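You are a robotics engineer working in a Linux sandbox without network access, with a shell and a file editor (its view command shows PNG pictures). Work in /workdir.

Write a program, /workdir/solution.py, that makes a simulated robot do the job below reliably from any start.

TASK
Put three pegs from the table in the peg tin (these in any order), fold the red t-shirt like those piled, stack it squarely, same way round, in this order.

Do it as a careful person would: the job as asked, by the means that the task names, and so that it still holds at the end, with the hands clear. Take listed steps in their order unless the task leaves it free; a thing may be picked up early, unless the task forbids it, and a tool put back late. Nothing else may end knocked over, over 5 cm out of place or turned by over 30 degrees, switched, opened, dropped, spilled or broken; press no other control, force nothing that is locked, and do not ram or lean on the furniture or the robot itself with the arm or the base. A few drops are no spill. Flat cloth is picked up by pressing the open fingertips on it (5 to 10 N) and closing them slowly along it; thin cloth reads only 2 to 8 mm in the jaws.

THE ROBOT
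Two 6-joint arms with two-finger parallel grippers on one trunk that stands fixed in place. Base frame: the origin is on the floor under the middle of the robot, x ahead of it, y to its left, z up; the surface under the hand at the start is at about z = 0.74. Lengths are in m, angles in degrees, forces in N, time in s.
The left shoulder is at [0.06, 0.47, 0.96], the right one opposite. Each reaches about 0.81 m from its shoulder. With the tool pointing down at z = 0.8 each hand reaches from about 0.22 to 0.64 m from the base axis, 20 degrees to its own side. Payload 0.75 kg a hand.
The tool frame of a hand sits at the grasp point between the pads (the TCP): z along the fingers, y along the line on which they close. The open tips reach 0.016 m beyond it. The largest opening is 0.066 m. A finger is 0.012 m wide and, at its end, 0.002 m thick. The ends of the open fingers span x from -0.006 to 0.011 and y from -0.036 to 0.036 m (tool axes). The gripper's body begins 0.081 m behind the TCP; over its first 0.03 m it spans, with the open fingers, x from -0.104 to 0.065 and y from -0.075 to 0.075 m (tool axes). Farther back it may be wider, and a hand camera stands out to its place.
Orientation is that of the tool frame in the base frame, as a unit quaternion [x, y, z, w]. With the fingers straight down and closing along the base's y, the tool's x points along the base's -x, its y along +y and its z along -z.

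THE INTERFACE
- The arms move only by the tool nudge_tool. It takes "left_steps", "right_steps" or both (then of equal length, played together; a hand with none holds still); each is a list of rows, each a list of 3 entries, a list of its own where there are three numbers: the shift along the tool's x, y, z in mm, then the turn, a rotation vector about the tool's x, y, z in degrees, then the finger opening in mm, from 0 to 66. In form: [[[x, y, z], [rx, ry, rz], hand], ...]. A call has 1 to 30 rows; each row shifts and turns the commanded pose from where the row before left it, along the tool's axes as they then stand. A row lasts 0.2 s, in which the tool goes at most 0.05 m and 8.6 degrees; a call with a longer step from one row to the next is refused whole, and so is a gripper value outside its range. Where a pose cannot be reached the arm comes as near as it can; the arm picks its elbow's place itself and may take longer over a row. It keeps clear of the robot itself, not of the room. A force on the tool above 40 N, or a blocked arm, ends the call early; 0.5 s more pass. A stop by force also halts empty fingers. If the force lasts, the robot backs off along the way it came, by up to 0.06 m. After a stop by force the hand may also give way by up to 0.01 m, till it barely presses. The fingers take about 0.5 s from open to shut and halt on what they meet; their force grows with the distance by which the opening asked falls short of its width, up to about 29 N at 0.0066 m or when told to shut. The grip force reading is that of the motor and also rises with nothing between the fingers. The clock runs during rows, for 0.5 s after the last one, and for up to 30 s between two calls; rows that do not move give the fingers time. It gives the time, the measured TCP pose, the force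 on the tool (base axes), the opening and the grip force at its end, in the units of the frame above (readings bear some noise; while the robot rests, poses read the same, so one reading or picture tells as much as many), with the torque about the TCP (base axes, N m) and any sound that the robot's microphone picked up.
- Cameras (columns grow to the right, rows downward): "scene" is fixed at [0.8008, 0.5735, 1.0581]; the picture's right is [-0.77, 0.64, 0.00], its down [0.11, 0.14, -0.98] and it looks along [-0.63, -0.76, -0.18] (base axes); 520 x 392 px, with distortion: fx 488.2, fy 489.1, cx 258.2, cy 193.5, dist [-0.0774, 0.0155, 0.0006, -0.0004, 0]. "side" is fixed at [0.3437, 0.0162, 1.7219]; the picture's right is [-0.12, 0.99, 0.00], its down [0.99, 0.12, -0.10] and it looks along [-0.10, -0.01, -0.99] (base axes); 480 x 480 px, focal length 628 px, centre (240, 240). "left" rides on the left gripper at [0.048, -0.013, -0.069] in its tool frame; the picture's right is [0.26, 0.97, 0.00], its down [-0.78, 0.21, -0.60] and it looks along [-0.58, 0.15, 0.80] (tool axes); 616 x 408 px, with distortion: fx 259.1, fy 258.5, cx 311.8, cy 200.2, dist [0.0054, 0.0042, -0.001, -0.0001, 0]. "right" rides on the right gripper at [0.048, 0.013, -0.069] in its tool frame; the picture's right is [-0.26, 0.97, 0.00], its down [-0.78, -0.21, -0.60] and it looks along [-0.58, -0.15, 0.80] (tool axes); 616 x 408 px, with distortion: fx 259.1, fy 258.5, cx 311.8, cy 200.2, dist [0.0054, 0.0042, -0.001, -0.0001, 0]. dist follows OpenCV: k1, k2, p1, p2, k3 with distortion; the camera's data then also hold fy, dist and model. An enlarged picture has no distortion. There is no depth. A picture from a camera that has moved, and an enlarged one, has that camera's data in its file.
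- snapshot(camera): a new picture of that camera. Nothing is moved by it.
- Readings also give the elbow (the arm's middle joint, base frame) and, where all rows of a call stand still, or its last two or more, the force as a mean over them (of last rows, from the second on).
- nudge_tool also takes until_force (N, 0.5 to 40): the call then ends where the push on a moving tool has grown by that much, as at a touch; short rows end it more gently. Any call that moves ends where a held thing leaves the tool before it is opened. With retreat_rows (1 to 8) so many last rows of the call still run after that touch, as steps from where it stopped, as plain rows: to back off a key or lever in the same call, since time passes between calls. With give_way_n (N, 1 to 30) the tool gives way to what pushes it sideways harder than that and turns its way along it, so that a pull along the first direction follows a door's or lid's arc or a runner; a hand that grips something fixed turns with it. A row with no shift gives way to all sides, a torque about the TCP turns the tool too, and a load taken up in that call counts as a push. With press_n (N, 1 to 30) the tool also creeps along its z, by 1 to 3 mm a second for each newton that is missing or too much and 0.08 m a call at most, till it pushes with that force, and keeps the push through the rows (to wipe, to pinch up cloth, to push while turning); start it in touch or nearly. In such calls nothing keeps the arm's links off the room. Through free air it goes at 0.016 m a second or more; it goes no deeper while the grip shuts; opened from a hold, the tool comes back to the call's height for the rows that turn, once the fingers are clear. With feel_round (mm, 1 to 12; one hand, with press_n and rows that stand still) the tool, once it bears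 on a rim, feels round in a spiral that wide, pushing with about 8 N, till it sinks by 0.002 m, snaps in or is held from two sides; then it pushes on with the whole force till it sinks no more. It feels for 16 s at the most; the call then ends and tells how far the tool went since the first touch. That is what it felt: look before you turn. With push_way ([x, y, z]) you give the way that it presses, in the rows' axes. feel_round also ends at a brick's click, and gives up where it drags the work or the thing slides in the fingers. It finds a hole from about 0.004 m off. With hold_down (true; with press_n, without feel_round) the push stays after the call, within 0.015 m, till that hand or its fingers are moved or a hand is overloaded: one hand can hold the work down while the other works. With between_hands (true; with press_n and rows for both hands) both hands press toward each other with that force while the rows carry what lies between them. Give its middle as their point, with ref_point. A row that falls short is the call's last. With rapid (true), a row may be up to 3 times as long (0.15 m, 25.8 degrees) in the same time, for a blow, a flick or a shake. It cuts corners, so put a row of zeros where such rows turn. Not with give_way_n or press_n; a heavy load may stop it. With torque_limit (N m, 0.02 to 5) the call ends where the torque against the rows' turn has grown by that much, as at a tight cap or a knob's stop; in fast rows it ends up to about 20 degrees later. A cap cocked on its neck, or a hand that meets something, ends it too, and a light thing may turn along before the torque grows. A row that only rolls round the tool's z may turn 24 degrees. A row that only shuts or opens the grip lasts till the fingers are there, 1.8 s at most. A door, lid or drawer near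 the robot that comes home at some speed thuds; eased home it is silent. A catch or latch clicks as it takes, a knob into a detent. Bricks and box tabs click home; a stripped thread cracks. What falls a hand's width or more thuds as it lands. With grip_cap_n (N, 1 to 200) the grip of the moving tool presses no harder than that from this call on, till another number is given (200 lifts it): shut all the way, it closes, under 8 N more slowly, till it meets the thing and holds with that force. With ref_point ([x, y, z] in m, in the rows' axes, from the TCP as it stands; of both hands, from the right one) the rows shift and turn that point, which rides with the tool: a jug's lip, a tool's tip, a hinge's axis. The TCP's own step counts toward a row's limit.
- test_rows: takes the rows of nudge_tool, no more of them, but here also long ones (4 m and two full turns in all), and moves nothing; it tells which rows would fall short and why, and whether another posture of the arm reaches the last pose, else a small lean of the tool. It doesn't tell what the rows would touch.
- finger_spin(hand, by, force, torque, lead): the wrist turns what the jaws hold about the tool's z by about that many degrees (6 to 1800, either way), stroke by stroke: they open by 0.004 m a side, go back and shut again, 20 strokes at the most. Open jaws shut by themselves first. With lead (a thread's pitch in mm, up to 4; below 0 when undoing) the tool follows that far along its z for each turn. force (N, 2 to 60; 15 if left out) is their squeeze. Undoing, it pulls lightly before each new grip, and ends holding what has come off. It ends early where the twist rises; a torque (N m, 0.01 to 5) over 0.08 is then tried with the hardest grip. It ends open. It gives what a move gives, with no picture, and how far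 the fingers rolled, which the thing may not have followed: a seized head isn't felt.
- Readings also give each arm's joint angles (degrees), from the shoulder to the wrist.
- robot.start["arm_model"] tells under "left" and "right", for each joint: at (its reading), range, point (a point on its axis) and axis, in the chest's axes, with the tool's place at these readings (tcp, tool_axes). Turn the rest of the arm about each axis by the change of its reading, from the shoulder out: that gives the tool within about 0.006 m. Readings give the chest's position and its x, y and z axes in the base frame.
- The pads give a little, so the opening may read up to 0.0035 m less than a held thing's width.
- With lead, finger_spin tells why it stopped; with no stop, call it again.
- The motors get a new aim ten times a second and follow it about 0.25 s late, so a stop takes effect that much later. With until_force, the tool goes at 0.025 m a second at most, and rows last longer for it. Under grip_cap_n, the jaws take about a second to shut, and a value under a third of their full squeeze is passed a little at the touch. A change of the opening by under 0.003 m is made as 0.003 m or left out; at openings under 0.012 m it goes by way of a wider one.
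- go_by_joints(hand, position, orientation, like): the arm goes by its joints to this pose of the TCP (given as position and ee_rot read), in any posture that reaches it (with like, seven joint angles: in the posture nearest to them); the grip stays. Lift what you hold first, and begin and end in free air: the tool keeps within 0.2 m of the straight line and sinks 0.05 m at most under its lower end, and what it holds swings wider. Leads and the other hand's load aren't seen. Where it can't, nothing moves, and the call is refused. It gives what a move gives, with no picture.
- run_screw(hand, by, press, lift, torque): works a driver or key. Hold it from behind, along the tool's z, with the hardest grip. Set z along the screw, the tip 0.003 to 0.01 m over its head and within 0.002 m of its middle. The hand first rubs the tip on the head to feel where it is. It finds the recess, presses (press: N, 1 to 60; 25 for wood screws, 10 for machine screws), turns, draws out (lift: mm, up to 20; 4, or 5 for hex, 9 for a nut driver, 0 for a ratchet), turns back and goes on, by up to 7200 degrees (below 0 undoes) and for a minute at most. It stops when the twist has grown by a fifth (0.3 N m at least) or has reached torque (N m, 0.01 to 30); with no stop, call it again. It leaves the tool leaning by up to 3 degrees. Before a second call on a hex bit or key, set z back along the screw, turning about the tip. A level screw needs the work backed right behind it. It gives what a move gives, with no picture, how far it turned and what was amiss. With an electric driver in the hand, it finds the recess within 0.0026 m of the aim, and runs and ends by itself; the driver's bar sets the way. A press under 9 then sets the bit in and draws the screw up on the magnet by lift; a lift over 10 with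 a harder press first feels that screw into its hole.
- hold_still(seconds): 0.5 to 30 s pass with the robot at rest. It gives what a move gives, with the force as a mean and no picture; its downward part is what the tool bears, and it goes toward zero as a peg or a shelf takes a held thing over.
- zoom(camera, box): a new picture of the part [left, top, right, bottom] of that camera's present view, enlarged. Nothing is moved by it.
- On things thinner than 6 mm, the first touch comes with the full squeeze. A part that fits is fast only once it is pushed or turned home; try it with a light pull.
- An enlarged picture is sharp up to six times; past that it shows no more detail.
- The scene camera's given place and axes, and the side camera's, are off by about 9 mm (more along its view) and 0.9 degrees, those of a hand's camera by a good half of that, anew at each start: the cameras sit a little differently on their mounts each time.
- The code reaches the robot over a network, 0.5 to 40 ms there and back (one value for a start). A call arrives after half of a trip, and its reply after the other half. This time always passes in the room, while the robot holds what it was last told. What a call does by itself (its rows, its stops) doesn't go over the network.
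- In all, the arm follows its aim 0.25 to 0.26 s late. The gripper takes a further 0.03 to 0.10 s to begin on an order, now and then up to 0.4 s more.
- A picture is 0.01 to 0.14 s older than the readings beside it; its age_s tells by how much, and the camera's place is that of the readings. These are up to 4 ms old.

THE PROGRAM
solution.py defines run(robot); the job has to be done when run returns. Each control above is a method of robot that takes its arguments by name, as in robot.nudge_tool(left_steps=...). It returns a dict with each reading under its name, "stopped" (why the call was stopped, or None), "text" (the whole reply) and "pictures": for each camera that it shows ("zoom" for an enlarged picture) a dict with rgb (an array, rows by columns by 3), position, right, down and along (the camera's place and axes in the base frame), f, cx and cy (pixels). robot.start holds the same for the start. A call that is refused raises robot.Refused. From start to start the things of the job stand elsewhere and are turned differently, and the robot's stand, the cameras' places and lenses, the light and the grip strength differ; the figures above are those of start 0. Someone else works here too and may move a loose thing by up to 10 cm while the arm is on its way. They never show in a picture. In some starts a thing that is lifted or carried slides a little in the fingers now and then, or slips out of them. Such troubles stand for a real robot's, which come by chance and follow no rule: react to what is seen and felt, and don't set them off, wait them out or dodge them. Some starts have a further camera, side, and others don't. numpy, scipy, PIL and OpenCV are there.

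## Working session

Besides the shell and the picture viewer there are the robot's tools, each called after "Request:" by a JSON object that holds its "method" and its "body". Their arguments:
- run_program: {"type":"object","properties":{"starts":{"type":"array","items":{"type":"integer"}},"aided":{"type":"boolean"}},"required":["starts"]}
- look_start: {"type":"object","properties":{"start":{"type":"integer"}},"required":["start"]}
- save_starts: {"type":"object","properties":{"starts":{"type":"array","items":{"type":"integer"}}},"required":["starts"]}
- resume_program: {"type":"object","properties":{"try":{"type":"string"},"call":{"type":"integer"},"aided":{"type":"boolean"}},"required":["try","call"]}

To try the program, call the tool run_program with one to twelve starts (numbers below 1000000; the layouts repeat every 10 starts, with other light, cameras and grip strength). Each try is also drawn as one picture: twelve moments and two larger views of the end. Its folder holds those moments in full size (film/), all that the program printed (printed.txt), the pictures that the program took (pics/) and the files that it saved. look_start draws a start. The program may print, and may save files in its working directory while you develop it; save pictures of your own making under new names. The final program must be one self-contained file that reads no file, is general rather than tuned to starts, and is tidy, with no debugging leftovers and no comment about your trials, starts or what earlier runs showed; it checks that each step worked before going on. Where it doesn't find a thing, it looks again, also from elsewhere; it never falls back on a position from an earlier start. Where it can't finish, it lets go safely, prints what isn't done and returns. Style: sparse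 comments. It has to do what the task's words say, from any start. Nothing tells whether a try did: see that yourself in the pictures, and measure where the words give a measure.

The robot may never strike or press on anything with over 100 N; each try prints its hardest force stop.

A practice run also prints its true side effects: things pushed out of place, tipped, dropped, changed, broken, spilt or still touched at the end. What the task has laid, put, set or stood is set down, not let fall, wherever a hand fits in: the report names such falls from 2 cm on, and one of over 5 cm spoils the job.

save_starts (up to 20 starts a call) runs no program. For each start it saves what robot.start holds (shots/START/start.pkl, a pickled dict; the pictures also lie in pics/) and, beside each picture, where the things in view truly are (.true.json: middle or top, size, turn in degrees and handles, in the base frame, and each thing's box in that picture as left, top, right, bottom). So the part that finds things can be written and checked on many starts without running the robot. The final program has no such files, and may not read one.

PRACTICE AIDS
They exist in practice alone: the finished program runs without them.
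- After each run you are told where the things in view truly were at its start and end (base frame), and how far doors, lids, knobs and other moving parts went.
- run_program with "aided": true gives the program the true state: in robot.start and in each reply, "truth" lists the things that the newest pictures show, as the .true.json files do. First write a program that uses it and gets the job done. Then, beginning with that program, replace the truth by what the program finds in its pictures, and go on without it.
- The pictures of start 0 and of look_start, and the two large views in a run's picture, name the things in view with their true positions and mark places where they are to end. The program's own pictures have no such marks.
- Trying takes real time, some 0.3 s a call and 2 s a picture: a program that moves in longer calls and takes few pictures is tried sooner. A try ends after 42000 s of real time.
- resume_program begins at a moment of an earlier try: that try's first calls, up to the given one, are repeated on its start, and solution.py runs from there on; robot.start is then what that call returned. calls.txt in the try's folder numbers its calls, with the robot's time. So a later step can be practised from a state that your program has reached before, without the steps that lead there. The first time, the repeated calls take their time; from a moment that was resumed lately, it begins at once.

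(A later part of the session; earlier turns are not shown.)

Request:
{"method": "run_program", "body": {"starts": [20,21,22,23,24,25,26,27,28,29,30,31], "aided": true}}

```text
start 20: the program ran to its end; ended at 384 s after 332 calls; force stops 0; side effects: tee pile was pushed out of place; tee pile was pushed out of place; picture: runs/014_start20/film.png
truly, at the start (base frame, m): peg middle [0.299, -0.151, 0.748], turned 75.0 degrees; peg tin top [0.486, -0.113, 0.744], turned 148.0 degrees; peg middle [0.39, -0.256, 0.748], turned -13.0 degrees; peg middle [0.369, -0.158, 0.748], turned -94.0 degrees; red t-shirt middle [0.431, 0.148, 0.773], its own corners (two of the hem, then the upper outer ends) [[0.406, 0.057, 0.742], [0.33, 0.216, 0.745], [0.404, 0.212, 0.741], [0.44, 0.129, 0.741]], the middle of its top edge [0.426, 0.216, 0.742], 18% lying open; peg jaw middle [0.288, -0.153, 0.748], turned to -0.0 degrees (shut 0.0, open 17.0); peg jaw middle [0.379, -0.153, 0.748], turned to -0.0 degrees (shut 0.0, open 17.0); peg jaw middle [0.387, -0.245, 0.748], turned to -0.0 degrees (shut 0.0, open 17.0); peg tin middle [0.486, -0.113, 0.76], turned 148.0 degrees; folded yellow t-shirt middle [0.381, -0.444, 0.771], turned -89.0 degrees; folded blue t-shirt middle [0.38, -0.453, 0.75], turned -92.0 degrees
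truly, at the end (base frame, m): peg middle [0.516, -0.104, 0.752], turned 141.0 degrees; peg tin top [0.506, -0.122, 0.744], turned 156.0 degrees; peg middle [0.488, -0.138, 0.752], turned -41.0 degrees; peg middle [0.502, -0.106, 0.768], turned -46.0 degrees; red t-shirt middle [0.376, -0.062, 0.793], its own corners (two of the hem, then the upper outer ends) [[0.444, -0.037, 0.763], [0.421, -0.052, 0.798], [0.391, -0.122, 0.796], [0.375, -0.052, 0.791]], the middle of its top edge [0.472, -0.04, 0.789], 22% lying open; folded yellow t-shirt middle [0.3, -0.105, 0.771], turned -72.0 degrees; folded blue t-shirt middle [0.326, -0.052, 0.75], turned -84.0 degrees; peg jaw middle [0.491, -0.127, 0.752], turned to -0.0 degrees (shut 0.0, open 17.0); peg jaw middle [0.506, -0.096, 0.768], turned to -0.0 degrees (shut 0.0, open 17.0); peg tin middle [0.506, -0.122, 0.76], turned 156.0 degrees; peg jaw middle [0.514, -0.115, 0.752], turned to -0.0 degrees (shut 0.0, open 17.0)
truly, parts that move: peg jaw turns from 0 (shut) to 17 (open) degrees: -0 at the start, -0 to -0 on the way, -0 at the end; peg jaw turns from 0 (shut) to 17 (open) degrees: -0 at the start, -0 to -0 on the way, -0 at the end; peg jaw turns from 0 (shut) to 17 (open) degrees: -0 at the start, -0 to -0 on the way, -0 at the end; peg jaw turns from 0 (shut) to 17 (open) degrees: -0 at the start, -0 to -0 on the way, -0 at the end; peg jaw turns from 0 (shut) to 17 (open) degrees: -0 at the start, -0 to -0 on the way, -0 at the end; peg jaw turns from 0 (shut) to 17 (open) degrees: -0 at the start, -0 to -0 on the way, -0 at the end; peg jaw turns from 0 (shut) to 17 (open) degrees: -0 at the start, -0 to -0 on the way, -0 at the end; peg jaw turns from 0 (shut) to 17 (open) degrees: -0 at the start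, -0 to -0 on the way, -0 at the end
Not done: pile back in its place, tin back in its place.

start 21: the program ran to its end; ended at 436 s after 402 calls; force stops 4, the hardest at 58 N; side effects: tee pile was pushed out of place; picture: runs/014_start21/film.png
truly, at the start (base frame, m): peg middle [0.227, -0.165, 0.748], turned -128.0 degrees; peg tin top [0.693, -0.176, 0.744], turned -46.0 degrees; peg middle [0.265, -0.265, 0.748], turned 54.0 degrees; peg middle [0.33, -0.16, 0.748], turned 71.0 degrees; red t-shirt middle [0.376, 0.122, 0.773], its own corners (two of the hem, then the upper outer ends) [[0.3, 0.065, 0.742], [0.337, 0.237, 0.745], [0.393, 0.188, 0.741], [0.371, 0.101, 0.741]], the middle of its top edge [0.413, 0.178, 0.742], 18% lying open; folded yellow t-shirt middle [0.427, -0.459, 0.771], turned -95.0 degrees; folded blue t-shirt middle [0.425, -0.472, 0.75], turned -97.0 degrees; peg jaw middle [0.254, -0.263, 0.748], turned to -0.0 degrees (shut 0.0, open 17.0); peg jaw middle [0.319, -0.162, 0.748], turned to -0.0 degrees (shut 0.0, open 17.0); peg jaw middle [0.238, -0.168, 0.748], turned to -0.0 degrees (shut 0.0, open 17.0)
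truly, at the end (base frame, m): peg middle [0.669, -0.171, 0.752], turned 17.0 degrees; peg tin top [0.693, -0.186, 0.744], turned -46.0 degrees; peg middle [0.708, -0.203, 0.752], turned 14.0 degrees; peg middle [0.697, -0.176, 0.752], turned -164.0 degrees; red t-shirt middle [0.712, 0.006, 0.753], its own corners (two of the hem, then the upper outer ends) [[0.827, -0.15, 0.755], [0.793, -0.13, 0.766], [0.676, 0.058, 0.772], [0.628, 0.053, 0.752]], the middle of its top edge [0.643, 0.168, 0.746], 40% lying open; folded yellow t-shirt middle [0.502, -0.12, 0.771], turned -45.0 degrees; folded blue t-shirt middle [0.511, -0.129, 0.75], turned -49.0 degrees
truly, parts that move: peg jaw turns from 0 (shut) to 17 (open) degrees: -0 at the start, -0 to -0 on the way, -0 at the end; peg jaw turns from 0 (shut) to 17 (open) degrees: -0 at the start, -0 to -0 on the way, -0 at the end; peg jaw turns from 0 (shut) to 17 (open) degrees: -0 at the start, -0 to -0 on the way, -0 at the end; peg jaw turns from 0 (shut) to 17 (open) degrees: -0 at the start, -0 to -0 on the way, -0 at the end; peg jaw turns from 0 (shut) to 17 (open) degrees: -0 at the start, -0 to -0 on the way, -0 at the end; peg jaw turns from 0 (shut) to 17 (open) degrees: -0 at the start, -0 to -0 on the way, -0 at the end; peg jaw turns from 0 (shut) to 17 (open) degrees: -0 at the start, -0 to -0 on the way, -0 at the end; peg jaw turns from 0 (shut) to 17 (open) degrees: -0 at the start, -0 to -0 on the way, -0 at the end
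Stopped: the shirt doesn't lie squarely on the pile.
Not done: shirt stacked, pile back in its place.

start 22: the program ran to its end; ended at 409 s after 328 calls; force stops 0; side effects: none; picture: runs/014_start22/film.png
truly, at the start (base frame, m): peg middle [0.258, -0.195, 0.748], turned -74.0 degrees; peg tin top [0.666, -0.174, 0.744], turned -2.0 degrees; peg middle [0.321, -0.187, 0.748], turned -62.0 degrees; peg middle [0.326, -0.266, 0.748], turned -165.0 degrees; red t-shirt middle [0.389, 0.129, 0.773], its own corners (two of the hem, then the upper outer ends) [[0.326, 0.058, 0.742], [0.329, 0.235, 0.745], [0.393, 0.198, 0.741], [0.389, 0.108, 0.741]], the middle of its top edge [0.415, 0.191, 0.742], 18% lying open; folded yellow t-shirt middle [0.374, -0.487, 0.771], turned -63.0 degrees; peg jaw middle [0.327, -0.177, 0.748], turned to -0.0 degrees (shut 0.0, open 17.0); peg jaw middle [0.334, -0.275, 0.748], turned to -0.0 degrees (shut 0.0, open 17.0); peg jaw middle [0.267, -0.187, 0.748], turned to -0.0 degrees (shut 0.0, open 17.0); folded blue t-shirt middle [0.377, -0.499, 0.75], turned -66.0 degrees
truly, at the end (base frame, m): peg middle [0.648, -0.189, 0.752], turned -167.0 degrees; peg tin top [0.67, -0.171, 0.744], turned -2.0 degrees; peg middle [0.651, -0.148, 0.752], turned -166.0 degrees; peg middle [0.663, -0.172, 0.747], turned -168.0 degrees; red t-shirt middle [0.534, 0.002, 0.751], its own corners (two of the hem, then the upper outer ends) [[0.356, 0.087, 0.742], [0.383, -0.149, 0.745], [0.525, -0.075, 0.754], [0.608, 0.14, 0.775]], the middle of its top edge [0.555, -0.013, 0.762], 58% lying open; folded yellow t-shirt middle [0.374, -0.487, 0.771], turned -63.0 degrees; folded blue t-shirt middle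 [0.377, -0.499, 0.75], turned -66.0 degrees
truly, parts that move: peg jaw turns from 0 (shut) to 17 (open) degrees: -0 at the start, -0 to -0 on the way, -0 at the end; peg jaw turns from 0 (shut) to 17 (open) degrees: -0 at the start, -0 to -0 on the way, -0 at the end; peg jaw turns from 0 (shut) to 17 (open) degrees: -0 at the start, -0 to -0 on the way, -0 at the end; peg jaw turns from 0 (shut) to 17 (open) degrees: -0 at the start, -0 to -0 on the way, -0 at the end; peg jaw turns from 0 (shut) to 17 (open) degrees: -0 at the start, -0 to -0 on the way, -0 at the end; peg jaw turns from 0 (shut) to 17 (open) degrees: -0 at the start, -0 to -0 on the way, -0 at the end; peg jaw turns from 0 (shut) to 17 (open) degrees: -0 at the start, -0 to -0 on the way, -0 at the end; peg jaw turns from 0 (shut) to 17 (open) degrees: -0 at the start, -0 to -0 on the way, -0 at the end
Stopped: the shirt couldn't be laid out flat.
Not done: shirt folded, shirt stacked.

start 23: the program ran to its end; ended at 414 s after 344 calls; force stops 0; side effects: tee pile was pushed out of place; tee pile is still touched; picture: runs/014_start23/film.png
truly, at the start (base frame, m): peg middle [0.31, -0.234, 0.748], turned 17.0 degrees; peg tin top [0.441, -0.056, 0.744], turned -111.0 degrees; peg middle [0.259, -0.169, 0.748], turned -142.0 degrees; peg middle [0.325, -0.15, 0.748], turned -87.0 degrees; red t-shirt middle [0.429, 0.186, 0.773], its own corners (two of the hem, then the upper outer ends) [[0.35, 0.134, 0.742], [0.398, 0.304, 0.745], [0.451, 0.251, 0.741], [0.423, 0.165, 0.741]], the middle of its top edge [0.47, 0.239, 0.742], 18% lying open; peg tin middle [0.441, -0.056, 0.76], turned -111.0 degrees; peg jaw middle [0.335, -0.144, 0.748], turned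 to -0.0 degrees (shut 0.0, open 17.0); peg jaw middle [0.269, -0.174, 0.748], turned to -0.0 degrees (shut 0.0, open 17.0); peg jaw middle [0.302, -0.225, 0.748], turned to -0.0 degrees (shut 0.0, open 17.0); folded yellow t-shirt middle [0.42, -0.393, 0.771], turned -95.0 degrees; folded blue t-shirt middle [0.418, -0.406, 0.75], turned -98.0 degrees
truly, at the end (base frame, m): peg middle [0.456, -0.045, 0.752], turned -83.0 degrees; peg tin top [0.452, -0.044, 0.744], turned -85.0 degrees; peg middle [0.422, -0.066, 0.747], turned -89.0 degrees; peg middle [0.466, -0.069, 0.762], turned 94.0 degrees; red t-shirt middle [0.359, -0.142, 0.793], its own corners (two of the hem, then the upper outer ends) [[0.4, -0.1, 0.764], [0.42, -0.137, 0.786], [0.398, -0.169, 0.804], [0.364, -0.166, 0.815]], the middle of its top edge [0.396, -0.053, 0.782], 24% lying open; folded yellow t-shirt middle [0.296, -0.18, 0.771], turned -77.0 degrees; folded blue t-shirt middle [0.298, -0.164, 0.75], turned -74.0 degrees; peg jaw middle [0.463, -0.075, 0.771], turned to -0.0 degrees (shut 0.0, open 17.0); peg jaw middle [0.422, -0.06, 0.757], turned to -0.0 degrees (shut 0.0, open 17.0); peg tin middle [0.452, -0.044, 0.76], turned -85.0 degrees; peg jaw middle [0.465, -0.038, 0.752], turned to -0.0 degrees (shut 0.0, open 17.0)
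truly, parts that move: peg jaw turns from 0 (shut) to 17 (open) degrees: -0 at the start, -0 to -0 on the way, -0 at the end; peg jaw turns from 0 (shut) to 17 (open) degrees: -0 at the start, -0 to -0 on the way, -0 at the end; peg jaw turns from 0 (shut) to 17 (open) degrees: -0 at the start, -0 to -0 on the way, -0 at the end; peg jaw turns from 0 (shut) to 17 (open) degrees: -0 at the start, -0 to -0 on the way, -0 at the end; peg jaw turns from 0 (shut) to 17 (open) degrees: -0 at the start, -0 to -0 on the way, -0 at the end; peg jaw turns from 0 (shut) to 17 (open) degrees: -0 at the start, -0 to -0 on the way, -0 at the end; peg jaw turns from 0 (shut) to 17 (open) degrees: -0 at the start, -0 to -0 on the way, -0 at the end; peg jaw turns from 0 (shut) to 17 (open) degrees: -0 at the start, -0 to -0 on the way, -0 at the end
Not done: pile back in its place, tin back in its place.

start 24: the program ran to its end; ended at 309 s after 282 calls; force stops 0; side effects: none; picture: runs/014_start24/film.png
truly, at the start (base frame, m): peg middle [0.351, -0.191, 0.748], turned -176.0 degrees; peg tin top [0.724, -0.215, 0.744], turned -2.0 degrees; peg middle [0.332, -0.124, 0.748], turned -69.0 degrees; peg middle [0.277, -0.195, 0.748], turned -89.0 degrees; red t-shirt middle [0.451, 0.157, 0.773], its own corners (two of the hem, then the upper outer ends) [[0.434, 0.064, 0.742], [0.344, 0.216, 0.745], [0.419, 0.218, 0.741], [0.462, 0.138, 0.741]], the middle of its top edge [0.44, 0.223, 0.742], 18% lying open; peg jaw middle [0.34, -0.116, 0.748], turned to -0.0 degrees (shut 0.0, open 17.0); peg jaw middle [0.287, -0.189, 0.748], turned to -0.0 degrees (shut 0.0, open 17.0); peg jaw middle [0.357, -0.201, 0.748], turned to -0.0 degrees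 (shut 0.0, open 17.0); folded yellow t-shirt middle [0.489, -0.375, 0.771], turned -103.0 degrees; folded blue t-shirt middle [0.486, -0.385, 0.75], turned -106.0 degrees
truly, at the end (base frame, m): peg middle [0.709, -0.194, 0.752], turned -176.0 degrees; peg tin top [0.724, -0.214, 0.744], turned -3.0 degrees; peg middle [0.702, -0.223, 0.752], turned 177.0 degrees; peg middle [0.714, -0.223, 0.768], turned 178.0 degrees; red t-shirt middle [0.435, 0.019, 0.75], its own corners (two of the hem, then the upper outer ends) [[0.628, 0.085, 0.758], [0.615, 0.024, 0.766], [0.36, -0.008, 0.774], [0.369, -0.01, 0.747]], the middle of its top edge [0.242, -0.001, 0.742], 47% lying open; folded yellow t-shirt middle [0.489, -0.375, 0.771], turned -103.0 degrees; folded blue t-shirt middle [0.486, -0.385, 0.75], turned -106.0 degrees
truly, parts that move: peg jaw turns from 0 (shut) to 17 (open) degrees: -0 at the start, -0 to -0 on the way, -0 at the end; peg jaw turns from 0 (shut) to 17 (open) degrees: -0 at the start, -0 to -0 on the way, -0 at the end; peg jaw turns from 0 (shut) to 17 (open) degrees: -0 at the start, -0 to -0 on the way, -0 at the end; peg jaw turns from 0 (shut) to 17 (open) degrees: -0 at the start, -0 to -0 on the way, -0 at the end; peg jaw turns from 0 (shut) to 17 (open) degrees: -0 at the start, -0 to -0 on the way, -0 at the end; peg jaw turns from 0 (shut) to 17 (open) degrees: -0 at the start, -0 to -0 on the way, -0 at the end; peg jaw turns from 0 (shut) to 17 (open) degrees: -0 at the start, -0 to -0 on the way, -0 at the end; peg jaw turns from 0 (shut) to 17 (open) degrees: -0 at the start, -0 to -0 on the way, -0 at the end
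Stopped: the shirt wasn't folded over.
Not done: shirt folded, shirt stacked.

start 25: the program ran to its end; ended at 402 s after 352 calls; force stops 0; side effects: tee pile was pushed out of place; picture: runs/014_start25/film.png
truly, at the start (base frame, m): peg middle [0.357, -0.278, 0.748], turned 179.0 degrees; peg tin top [0.433, -0.059, 0.744], turned -5.0 degrees; peg middle [0.34, -0.179, 0.748], turned -92.0 degrees; peg middle [0.278, -0.142, 0.748], turned 158.0 degrees; red t-shirt middle [0.414, 0.184, 0.773], its own corners (two of the hem, then the upper outer ends) [[0.339, 0.125, 0.742], [0.373, 0.299, 0.745], [0.43, 0.251, 0.741], [0.41, 0.163, 0.741]], the middle of its top edge [0.45, 0.241, 0.742], 19% lying open; peg tin middle [0.433, -0.059, 0.76], turned -5.0 degrees; peg jaw middle [0.362, -0.288, 0.748], turned to -0.0 degrees (shut 0.0, open 17.0); folded yellow t-shirt middle [0.403, -0.425, 0.771], turned -77.0 degrees; peg jaw middle [0.351, -0.174, 0.748], turned to -0.0 degrees (shut 0.0, open 17.0); folded blue t-shirt middle [0.405, -0.428, 0.75], turned -79.0 degrees; peg jaw middle [0.279, -0.154, 0.748], turned to -0.0 degrees (shut 0.0, open 17.0)
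truly, at the end (base frame, m): peg middle [0.454, -0.04, 0.752], turned 162.0 degrees; peg tin top [0.447, -0.061, 0.744], turned -4.0 degrees; peg middle [0.437, -0.074, 0.752], turned 167.0 degrees; peg middle [0.436, -0.057, 0.757], turned 166.0 degrees; red t-shirt middle [0.322, -0.209, 0.795], its own corners (two of the hem, then the upper outer ends) [[0.399, -0.187, 0.791], [0.36, -0.204, 0.8], [0.343, -0.264, 0.801], [0.3, -0.209, 0.795]], the middle of its top edge [0.417, -0.187, 0.77], 24% lying open; folded yellow t-shirt middle [0.29, -0.207, 0.771], turned -82.0 degrees; folded blue t-shirt middle [0.295, -0.205, 0.75], turned -63.0 degrees; peg jaw middle [0.439, -0.085, 0.752], turned to -0.0 degrees (shut 0.0, open 17.0); peg tin middle [0.447, -0.061, 0.76], turned -4.0 degrees; peg jaw middle [0.441, -0.059, 0.746], turned to -0.0 degrees (shut 0.0, open 17.0); peg jaw middle [0.456, -0.051, 0.752], turned to -0.0 degrees (shut 0.0, open 17.0)
truly, parts that move: peg jaw turns from 0 (shut) to 17 (open) degrees: -0 at the start, -0 to -0 on the way, -0 at the end; peg jaw turns from 0 (shut) to 17 (open) degrees: -0 at the start, -0 to -0 on the way, -0 at the end; peg jaw turns from 0 (shut) to 17 (open) degrees: -0 at the start, -0 to -0 on the way, -0 at the end; peg jaw turns from 0 (shut) to 17 (open) degrees: -0 at the start, -0 to -0 on the way, -0 at the end; peg jaw turns from 0 (shut) to 17 (open) degrees: -0 at the start, -0 to -0 on the way, -0 at the end; peg jaw turns from 0 (shut) to 17 (open) degrees: -0 at the start, -0 to -0 on the way, -0 at the end; peg jaw turns from 0 (shut) to 17 (open) degrees: -0 at the start, -0 to -0 on the way, -0 at the end; peg jaw turns from 0 (shut) to 17 (open) degrees: -0 at the start, -0 to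 -0 on the way, -0 at the end
Not done: pile back in its place.

start 26: the program ran to its end; ended at 409 s after 358 calls; force stops 6, the hardest at 60 N; side effects: tee pile was pushed out of place; picture: runs/014_start26/film.png
truly, at the start (base frame, m): peg middle [0.325, -0.361, 0.748], turned -162.0 degrees; peg tin top [0.614, -0.096, 0.744], turned 93.0 degrees; peg middle [0.327, -0.242, 0.748], turned 58.0 degrees; peg middle [0.392, -0.249, 0.748], turned -69.0 degrees; red t-shirt middle [0.356, 0.101, 0.773], its own corners (two of the hem, then the upper outer ends) [[0.311, 0.018, 0.742], [0.274, 0.191, 0.745], [0.345, 0.169, 0.741], [0.361, 0.08, 0.741]], the middle of its top edge [0.368, 0.168, 0.742], 18% lying open; peg jaw middle [0.333, -0.369, 0.748], turned to -0.0 degrees (shut 0.0, open 17.0); folded yellow t-shirt middle [0.462, -0.544, 0.771], turned -81.0 degrees; folded blue t-shirt middle [0.464, -0.546, 0.75], turned -84.0 degrees; peg jaw middle [0.399, -0.241, 0.748], turned to -0.0 degrees (shut 0.0, open 17.0); peg jaw middle [0.315, -0.241, 0.748], turned to -0.0 degrees (shut 0.0, open 17.0); peg tin middle [0.614, -0.096, 0.76], turned 93.0 degrees
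truly, at the end (base frame, m): peg middle [0.617, -0.122, 0.752], turned -147.0 degrees; peg tin top [0.614, -0.098, 0.744], turned 93.0 degrees; peg middle [0.609, -0.085, 0.752], turned 42.0 degrees; red t-shirt middle [0.372, -0.199, 0.793], its own corners (two of the hem, then the upper outer ends) [[0.438, -0.186, 0.776], [0.417, -0.225, 0.79], [0.378, -0.264, 0.805], [0.398, -0.206, 0.799]], the middle of its top edge [0.465, -0.199, 0.762], 24% lying open; folded yellow t-shirt middle [0.312, -0.201, 0.771], turned -81.0 degrees; folded blue t-shirt middle [0.345, -0.192, 0.75], turned -82.0 degrees; peg jaw middle [0.598, -0.081, 0.752], turned to -0.0 degrees (shut 0.0, open 17.0); peg jaw middle [0.613, -0.101, 0.757], turned to -0.0 degrees (shut 0.0, open 17.0)
truly, parts that move: peg jaw turns from 0 (shut) to 17 (open) degrees: -0 at the start, -0 to -0 on the way, -0 at the end; peg jaw turns from 0 (shut) to 17 (open) degrees: -0 at the start, -0 to -0 on the way, -0 at the end; peg jaw turns from 0 (shut) to 17 (open) degrees: -0 at the start, -0 to -0 on the way, -0 at the end; peg jaw turns from 0 (shut) to 17 (open) degrees: -0 at the start, -0 to -0 on the way, -0 at the end; peg jaw turns from 0 (shut) to 17 (open) degrees: -0 at the start, -0 to -0 on the way, -0 at the end; peg jaw turns from 0 (shut) to 17 (open) degrees: -0 at the start, -0 to -0 on the way, -0 at the end; peg jaw turns from 0 (shut) to 17 (open) degrees: -0 at the start, -0 to -0 on the way, -0 at the end; peg jaw turns from 0 (shut) to 17 (open) degrees: -0 at the start, -0 to -0 on the way, -0 at the end
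Not done: pile back in its place.

start 27: the program ran to its end; ended at 436 s after 371 calls; force stops 0; side effects: tee pile was pushed out of place; peg tin was pushed out of place; picture: runs/014_start27/film.png
truly, at the start (base frame, m): peg middle [0.293, -0.2, 0.748], turned 14.0 degrees; peg tin top [0.431, -0.156, 0.744], turned -21.0 degrees; peg middle [0.236, -0.09, 0.748], turned -97.0 degrees; peg middle [0.222, -0.21, 0.748], turned 102.0 degrees; red t-shirt middle [0.294, 0.139, 0.773], its own corners (two of the hem, then the upper outer ends) [[0.265, 0.049, 0.742], [0.198, 0.213, 0.745], [0.272, 0.204, 0.741], [0.303, 0.119, 0.741]], the middle of its top edge [0.294, 0.206, 0.742], 18% lying open; peg jaw middle [0.286, -0.191, 0.748], turned to -0.0 degrees (shut 0.0, open 17.0); peg jaw middle [0.246, -0.086, 0.748], turned to -0.0 degrees (shut 0.0, open 17.0); peg jaw middle [0.213, -0.217, 0.748], turned to -0.0 degrees (shut 0.0, open 17.0); peg tin middle [0.431, -0.156, 0.76], turned -21.0 degrees; folded yellow t-shirt middle [0.37, -0.382, 0.771], turned -79.0 degrees; folded blue t-shirt middle [0.372, -0.384, 0.75], turned -82.0 degrees
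truly, at the end (base frame, m): peg middle [0.438, -0.173, 0.752], turned 152.0 degrees; peg tin top [0.434, -0.158, 0.744], turned 159.0 degrees; peg middle [0.46, -0.158, 0.752], turned -26.0 degrees; peg middle [0.445, -0.183, 0.768], turned 140.0 degrees; red t-shirt middle [0.41, -0.005, 0.786], its own corners (two of the hem, then the upper outer ends) [[0.472, 0.017, 0.747], [0.454, -0.016, 0.75], [0.397, -0.033, 0.789], [0.397, -0.033, 0.803]], the middle of its top edge [0.469, 0.016, 0.76], 18% lying open; peg jaw middle [0.442, -0.195, 0.768], turned to -0.0 degrees (shut 0.0, open 17.0); peg jaw middle [0.438, -0.185, 0.752], turned to -0.0 degrees (shut 0.0, open 17.0); peg tin middle [0.434, -0.158, 0.76], turned 159.0 degrees; folded yellow t-shirt middle [0.304, 0.026, 0.771], turned -105.0 degrees; peg jaw middle [0.46, -0.147, 0.752], turned to -0.0 degrees (shut 0.0, open 17.0); folded blue t-shirt middle [0.289, -0.015, 0.75], turned -101.0 degrees
truly, parts that move: peg jaw turns from 0 (shut) to 17 (open) degrees: -0 at the start, -0 to -0 on the way, -0 at the end; peg jaw turns from 0 (shut) to 17 (open) degrees: -0 at the start, -0 to -0 on the way, -0 at the end; peg jaw turns from 0 (shut) to 17 (open) degrees: -0 at the start, -0 to -0 on the way, -0 at the end; peg jaw turns from 0 (shut) to 17 (open) degrees: -0 at the start, -0 to -0 on the way, -0 at the end; peg jaw turns from 0 (shut) to 17 (open) degrees: -0 at the start, -0 to -0 on the way, -0 at the end; peg jaw turns from 0 (shut) to 17 (open) degrees: -0 at the start, -0 to -0 on the way, -0 at the end; peg jaw turns from 0 (shut) to 17 (open) degrees: -0 at the start, -0 to -0 on the way, -0 at the end; peg jaw turns from 0 (shut) to 17 (open) degrees: -0 at the start, -0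 to -0 on the way, -0 at the end
Stopped: the shirt doesn't lie squarely on the pile.
Not done: shirt stacked, pile back in its place.

start 28: the program ran to its end; ended at 392 s after 337 calls; force stops 0; side effects: tee pile was pushed out of place; tee pile is still touched; picture: runs/014_start28/film.png
truly, at the start (base frame, m): peg middle [0.274, -0.14, 0.748], turned -104.0 degrees; peg tin top [0.469, -0.159, 0.744], turned -123.0 degrees; peg middle [0.351, -0.148, 0.748], turned -81.0 degrees; peg middle [0.321, -0.228, 0.748], turned 4.0 degrees; red t-shirt middle [0.431, 0.138, 0.773], its own corners (two of the hem, then the upper outer ends) [[0.382, 0.057, 0.742], [0.353, 0.231, 0.745], [0.424, 0.206, 0.741], [0.435, 0.117, 0.741]], the middle of its top edge [0.446, 0.204, 0.742], 18% lying open; peg jaw middle [0.315, -0.218, 0.748], turned to -0.0 degrees (shut 0.0, open 17.0); folded yellow t-shirt middle [0.466, -0.4, 0.771], turned -72.0 degrees; peg jaw middle [0.36, -0.141, 0.748], turned to -0.0 degrees (shut 0.0, open 17.0); peg tin middle [0.469, -0.159, 0.76], turned -123.0 degrees; folded blue t-shirt middle [0.468, -0.405, 0.75], turned -74.0 degrees; peg jaw middle [0.285, -0.138, 0.748], turned to -0.0 degrees (shut 0.0, open 17.0)
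truly, at the end (base frame, m): peg middle [0.498, -0.17, 0.752], turned -109.0 degrees; peg tin top [0.493, -0.163, 0.744], turned -113.0 degrees; peg middle [0.463, -0.162, 0.752], turned 77.0 degrees; peg middle [0.488, -0.18, 0.764], turned -118.0 degrees; red t-shirt middle [0.385, -0.138, 0.785], its own corners (two of the hem, then the upper outer ends) [[0.435, -0.134, 0.747], [0.419, -0.154, 0.762], [0.411, -0.173, 0.786], [0.418, -0.107, 0.784]], the middle of its top edge [0.424, -0.139, 0.742], 19% lying open; folded yellow t-shirt middle [0.286, -0.128, 0.771], turned -93.0 degrees; folded blue t-shirt middle [0.294, -0.124, 0.75], turned -106.0 degrees; peg jaw middle [0.451, -0.165, 0.752], turned to -0.0 degrees (shut 0.0, open 17.0); peg jaw middle [0.5, -0.18, 0.763], turned to -0.0 degrees (shut 0.0, open 17.0); peg tin middle [0.493, -0.163, 0.76], turned -113.0 degrees; peg jaw middle [0.51, -0.169, 0.752], turned to -0.0 degrees (shut 0.0, open 17.0)
truly, parts that move: peg jaw turns from 0 (shut) to 17 (open) degrees: -0 at the start, -0 to -0 on the way, -0 at the end; peg jaw turns from 0 (shut) to 17 (open) degrees: -0 at the start, -0 to -0 on the way, -0 at the end; peg jaw turns from 0 (shut) to 17 (open) degrees: -0 at the start, -0 to -0 on the way, -0 at the end; peg jaw turns from 0 (shut) to 17 (open) degrees: -0 at the start, -0 to -0 on the way, -0 at the end; peg jaw turns from 0 (shut) to 17 (open) degrees: -0 at the start, -0 to -0 on the way, -0 at the end; peg jaw turns from 0 (shut) to 17 (open) degrees: -0 at the start, -0 to -0 on the way, -0 at the end; peg jaw turns from 0 (shut) to 17 (open) degrees: -0 at the start, -0 to -0 on the way, -0 at the end; peg jaw turns from 0 (shut) to 17 (open) degrees: -0 at the start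, -0 to -0 on the way, -0 at the end
Stopped: the shirt doesn't lie squarely on the pile.
Not done: shirt stacked, pile back in its place, tin back in its place.

start 29: the program ran to its end; ended at 503 s after 423 calls; force stops 0; side effects: tee pile was pushed out of place; picture: runs/014_start29/film.png
truly, at the start (base frame, m): peg middle [0.327, -0.089, 0.748], turned -74.0 degrees; peg tin top [0.663, -0.11, 0.744], turned -9.0 degrees; peg middle [0.291, -0.192, 0.748], turned 178.0 degrees; peg middle [0.262, -0.116, 0.748], turned -90.0 degrees; red t-shirt middle [0.348, 0.241, 0.773], its own corners (two of the hem, then the upper outer ends) [[0.323, 0.15, 0.742], [0.247, 0.31, 0.745], [0.322, 0.305, 0.741], [0.357, 0.222, 0.741]], the middle of its top edge [0.344, 0.308, 0.742], 18% lying open; peg jaw middle [0.335, -0.081, 0.748], turned to -0.0 degrees (shut 0.0, open 17.0); peg jaw middle [0.272, -0.111, 0.748], turned to -0.0 degrees (shut 0.0, open 17.0); peg jaw middle [0.296, -0.202, 0.748], turned to -0.0 degrees (shut 0.0, open 17.0); folded yellow t-shirt middle [0.383, -0.341, 0.771], turned -74.0 degrees; folded blue t-shirt middle [0.385, -0.344, 0.75], turned -76.0 degrees
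truly, at the end (base frame, m): peg middle [0.641, -0.103, 0.752], turned -151.0 degrees; peg tin top [0.67, -0.11, 0.744], turned -10.0 degrees; peg middle [0.673, -0.114, 0.752], turned -146.0 degrees; peg middle [0.634, -0.088, 0.767], turned -131.0 degrees; red t-shirt middle [0.502, -0.227, 0.781], its own corners (two of the hem, then the upper outer ends) [[0.554, -0.152, 0.763], [0.547, -0.308, 0.779], [0.521, -0.3, 0.785], [0.49, -0.214, 0.769]], the middle of its top edge [0.564, -0.141, 0.76], 23% lying open; folded yellow t-shirt middle [0.366, -0.342, 0.768], turned -60.0 degrees; folded blue t-shirt middle [0.479, -0.263, 0.75], turned -35.0 degrees
truly, parts that move: peg jaw turns from 0 (shut) to 17 (open) degrees: -0 at the start, -0 to -0 on the way, -0 at the end; peg jaw turns from 0 (shut) to 17 (open) degrees: -0 at the start, -0 to -0 on the way, -0 at the end; peg jaw turns from 0 (shut) to 17 (open) degrees: -0 at the start, -0 to -0 on the way, -0 at the end; peg jaw turns from 0 (shut) to 17 (open) degrees: -0 at the start, -0 to -0 on the way, -0 at the end; peg jaw turns from 0 (shut) to 17 (open) degrees: -0 at the start, -0 to -0 on the way, -0 at the end; peg jaw turns from 0 (shut) to 17 (open) degrees: -0 at the start, -0 to -0 on the way, -0 at the end; peg jaw turns from 0 (shut) to 17 (open) degrees: -0 at the start, -0 to -0 on the way, -0 at the end; peg jaw turns from 0 (shut) to 17 (open) degrees: -0 at the start, -0 to -0 on the way, -0 at the end
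Stopped: the shirt doesn't lie squarely on the pile.
Not done: shirt stacked.

start 30: the program ran to its end; ended at 490 s after 416 calls; force stops 0; side effects: tee pile was pushed out of place; picture: runs/014_start30/film.png
truly, at the start (base frame, m): peg middle [0.299, -0.151, 0.748], turned 75.0 degrees; peg tin top [0.486, -0.113, 0.744], turned 148.0 degrees; peg middle [0.39, -0.256, 0.748], turned -13.0 degrees; peg middle [0.368, -0.158, 0.748], turned -94.0 degrees; red t-shirt middle [0.431, 0.148, 0.773], its own corners (two of the hem, then the upper outer ends) [[0.406, 0.057, 0.742], [0.33, 0.216, 0.745], [0.404, 0.212, 0.741], [0.44, 0.129, 0.741]], the middle of its top edge [0.426, 0.215, 0.742], 18% lying open; peg jaw middle [0.387, -0.245, 0.748], turned to -0.0 degrees (shut 0.0, open 17.0); peg jaw middle [0.379, -0.153, 0.748], turned to -0.0 degrees (shut 0.0, open 17.0); folded yellow t-shirt middle [0.38, -0.444, 0.771], turned -89.0 degrees; peg jaw middle [0.288, -0.153, 0.748], turned to -0.0 degrees (shut 0.0, open 17.0); folded blue t-shirt middle [0.38, -0.453, 0.75], turned -92.0 degrees; peg tin middle [0.486, -0.113, 0.76], turned 148.0 degrees
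truly, at the end (base frame, m): peg middle [0.507, -0.107, 0.756], turned 143.0 degrees; peg tin top [0.494, -0.116, 0.749], turned 147.0 degrees; peg middle [0.477, -0.13, 0.757], turned -50.0 degrees; peg middle [0.495, -0.101, 0.757], turned -37.0 degrees; red t-shirt middle [0.413, 0.018, 0.785], its own corners (two of the hem, then the upper outer ends) [[0.473, 0.025, 0.75], [0.461, 0.024, 0.757], [0.422, 0.016, 0.791], [0.393, 0.003, 0.799]], the middle of its top edge [0.499, 0.041, 0.746], 22% lying open; folded yellow t-shirt middle [0.316, 0.01, 0.771], turned -86.0 degrees; folded blue t-shirt middle [0.334, 0.01, 0.75], turned -87.0 degrees; peg jaw middle [0.482, -0.119, 0.757], turned to -0.0 degrees (shut 0.0, open 17.0); peg tin middle [0.495, -0.117, 0.765], turned 147.0 degrees; peg jaw middle [0.505, -0.119, 0.756], turned to -0.0 degrees (shut 0.0, open 17.0); peg jaw middle [0.497, -0.089, 0.758], turned to -0.0 degrees (shut 0.0, open 17.0)
truly, parts that move: peg jaw turns from 0 (shut) to 17 (open) degrees: -0 at the start, -0 to -0 on the way, -0 at the end; peg jaw turns from 0 (shut) to 17 (open) degrees: -0 at the start, -0 to -0 on the way, -0 at the end; peg jaw turns from 0 (shut) to 17 (open) degrees: -0 at the start, -0 to -0 on the way, -0 at the end; peg jaw turns from 0 (shut) to 17 (open) degrees: -0 at the start, -0 to -0 on the way, -0 at the end; peg jaw turns from 0 (shut) to 17 (open) degrees: -0 at the start, -0 to -0 on the way, -0 at the end; peg jaw turns from 0 (shut) to 17 (open) degrees: -0 at the start, -0 to -0 on the way, -0 at the end; peg jaw turns from 0 (shut) to 17 (open) degrees: -0 at the start, -0 to -0 on the way, -0 at the end; peg jaw turns from 0 (shut) to 17 (open) degrees: -0 at the start, -0 to -0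 on the way, -0 at the end
Stopped: the shirt doesn't lie squarely on the pile.
Not done: shirt stacked, pile back in its place.

start 31: the program ran to its end; ended at 307 s after 287 calls; force stops 1, the hardest at 54 N; side effects: none; picture: runs/014_start31/film.png
truly, at the start (base frame, m): peg middle [0.227, -0.165, 0.748], turned -128.0 degrees; peg tin top [0.693, -0.176, 0.744], turned -46.0 degrees; peg middle [0.265, -0.265, 0.748], turned 54.0 degrees; peg middle [0.33, -0.16, 0.748], turned 71.0 degrees; red t-shirt middle [0.376, 0.122, 0.773], its own corners (two of the hem, then the upper outer ends) [[0.3, 0.064, 0.742], [0.337, 0.237, 0.745], [0.393, 0.188, 0.741], [0.371, 0.101, 0.741]], the middle of its top edge [0.413, 0.178, 0.742], 18% lying open; folded yellow t-shirt middle [0.427, -0.459, 0.771], turned -95.0 degrees; peg jaw middle [0.319, -0.162, 0.748], turned to -0.0 degrees (shut 0.0, open 17.0); peg jaw middle [0.254, -0.263, 0.748], turned to -0.0 degrees (shut 0.0, open 17.0); folded blue t-shirt middle [0.425, -0.472, 0.75], turned -97.0 degrees; peg jaw middle [0.238, -0.168, 0.748], turned to -0.0 degrees (shut 0.0, open 17.0); peg tin middle [0.693, -0.176, 0.76], turned -46.0 degrees
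truly, at the end (base frame, m): peg middle [0.715, -0.166, 0.747], turned -15.0 degrees; peg tin top [0.691, -0.177, 0.744], turned -46.0 degrees; peg middle [0.714, -0.204, 0.752], turned 16.0 degrees; peg middle [0.689, -0.178, 0.763], turned -175.0 degrees; red t-shirt middle [0.436, 0.013, 0.751], its own corners (two of the hem, then the upper outer ends) [[0.611, 0.027, 0.757], [0.583, -0.022, 0.766], [0.364, 0.021, 0.774], [0.367, 0.018, 0.76]], the middle of its top edge [0.243, 0.021, 0.743], 45% lying open; folded yellow t-shirt middle [0.427, -0.459, 0.771], turned -95.0 degrees; folded blue t-shirt middle [0.425, -0.472, 0.75], turned -97.0 degrees
truly, parts that move: peg jaw turns from 0 (shut) to 17 (open) degrees: -0 at the start, -0 to -0 on the way, -0 at the end; peg jaw turns from 0 (shut) to 17 (open) degrees: -0 at the start, -0 to -0 on the way, -0 at the end; peg jaw turns from 0 (shut) to 17 (open) degrees: -0 at the start, -0 to -0 on the way, -0 at the end; peg jaw turns from 0 (shut) to 17 (open) degrees: -0 at the start, -0 to -0 on the way, -0 at the end; peg jaw turns from 0 (shut) to 17 (open) degrees: -0 at the start, -0 to -0 on the way, -0 at the end; peg jaw turns from 0 (shut) to 17 (open) degrees: -0 at the start, -0 to -0 on the way, -0 at the end; peg jaw turns from 0 (shut) to 17 (open) degrees: -0 at the start, -0 to -0 on the way, -0 at the end; peg jaw turns from 0 (shut) to 17 (open) degrees: -0 at the start, -0 to -0 on the way, -0 at the end
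Stopped: the shirt wasn't folded over.
Not done: shirt folded, shirt stacked.
```

```bash
cd /workdir; ls; wc -l src/*.py dev/*.py; ls runs | tail -30
```

```text
dev
pics
runs
shots
solution.py
src
start0
tmp
   309 src/a_core.py
   342 src/b_vision.py
   394 src/c_pegs.py
   478 src/d_shirt.py
    40 src/e_run.py
    63 dev/base0.py
    83 dev/base1.py
    13 dev/exp10.py
    68 dev/exp11.py
    25 dev/exp12.py
    16 dev/exp13.py
    17 dev/exp14.py
    10 dev/exp8.py
    55 dev/exp9.py
   112 dev/fake.py
     1 dev/ids.py
    37 dev/load.py
     9 dev/rate.py
    14 dev/sheet.py
    18 dev/show.py
    84 dev/spy.py
    16 dev/stages.py
   111 dev/vis0.py
  2315 total
014_start26
014_start27
014_start28
014_start29
014_start30
014_start31
fake0
fake1
fake10
fake11
fake2
fake20
fake21
fake22
fake23
fake24
fake25
fake26
fake27
fake28
fake29
fake3
fake30
fake31
fake4
fake5
fake6
fake7
fake8
fake9
```

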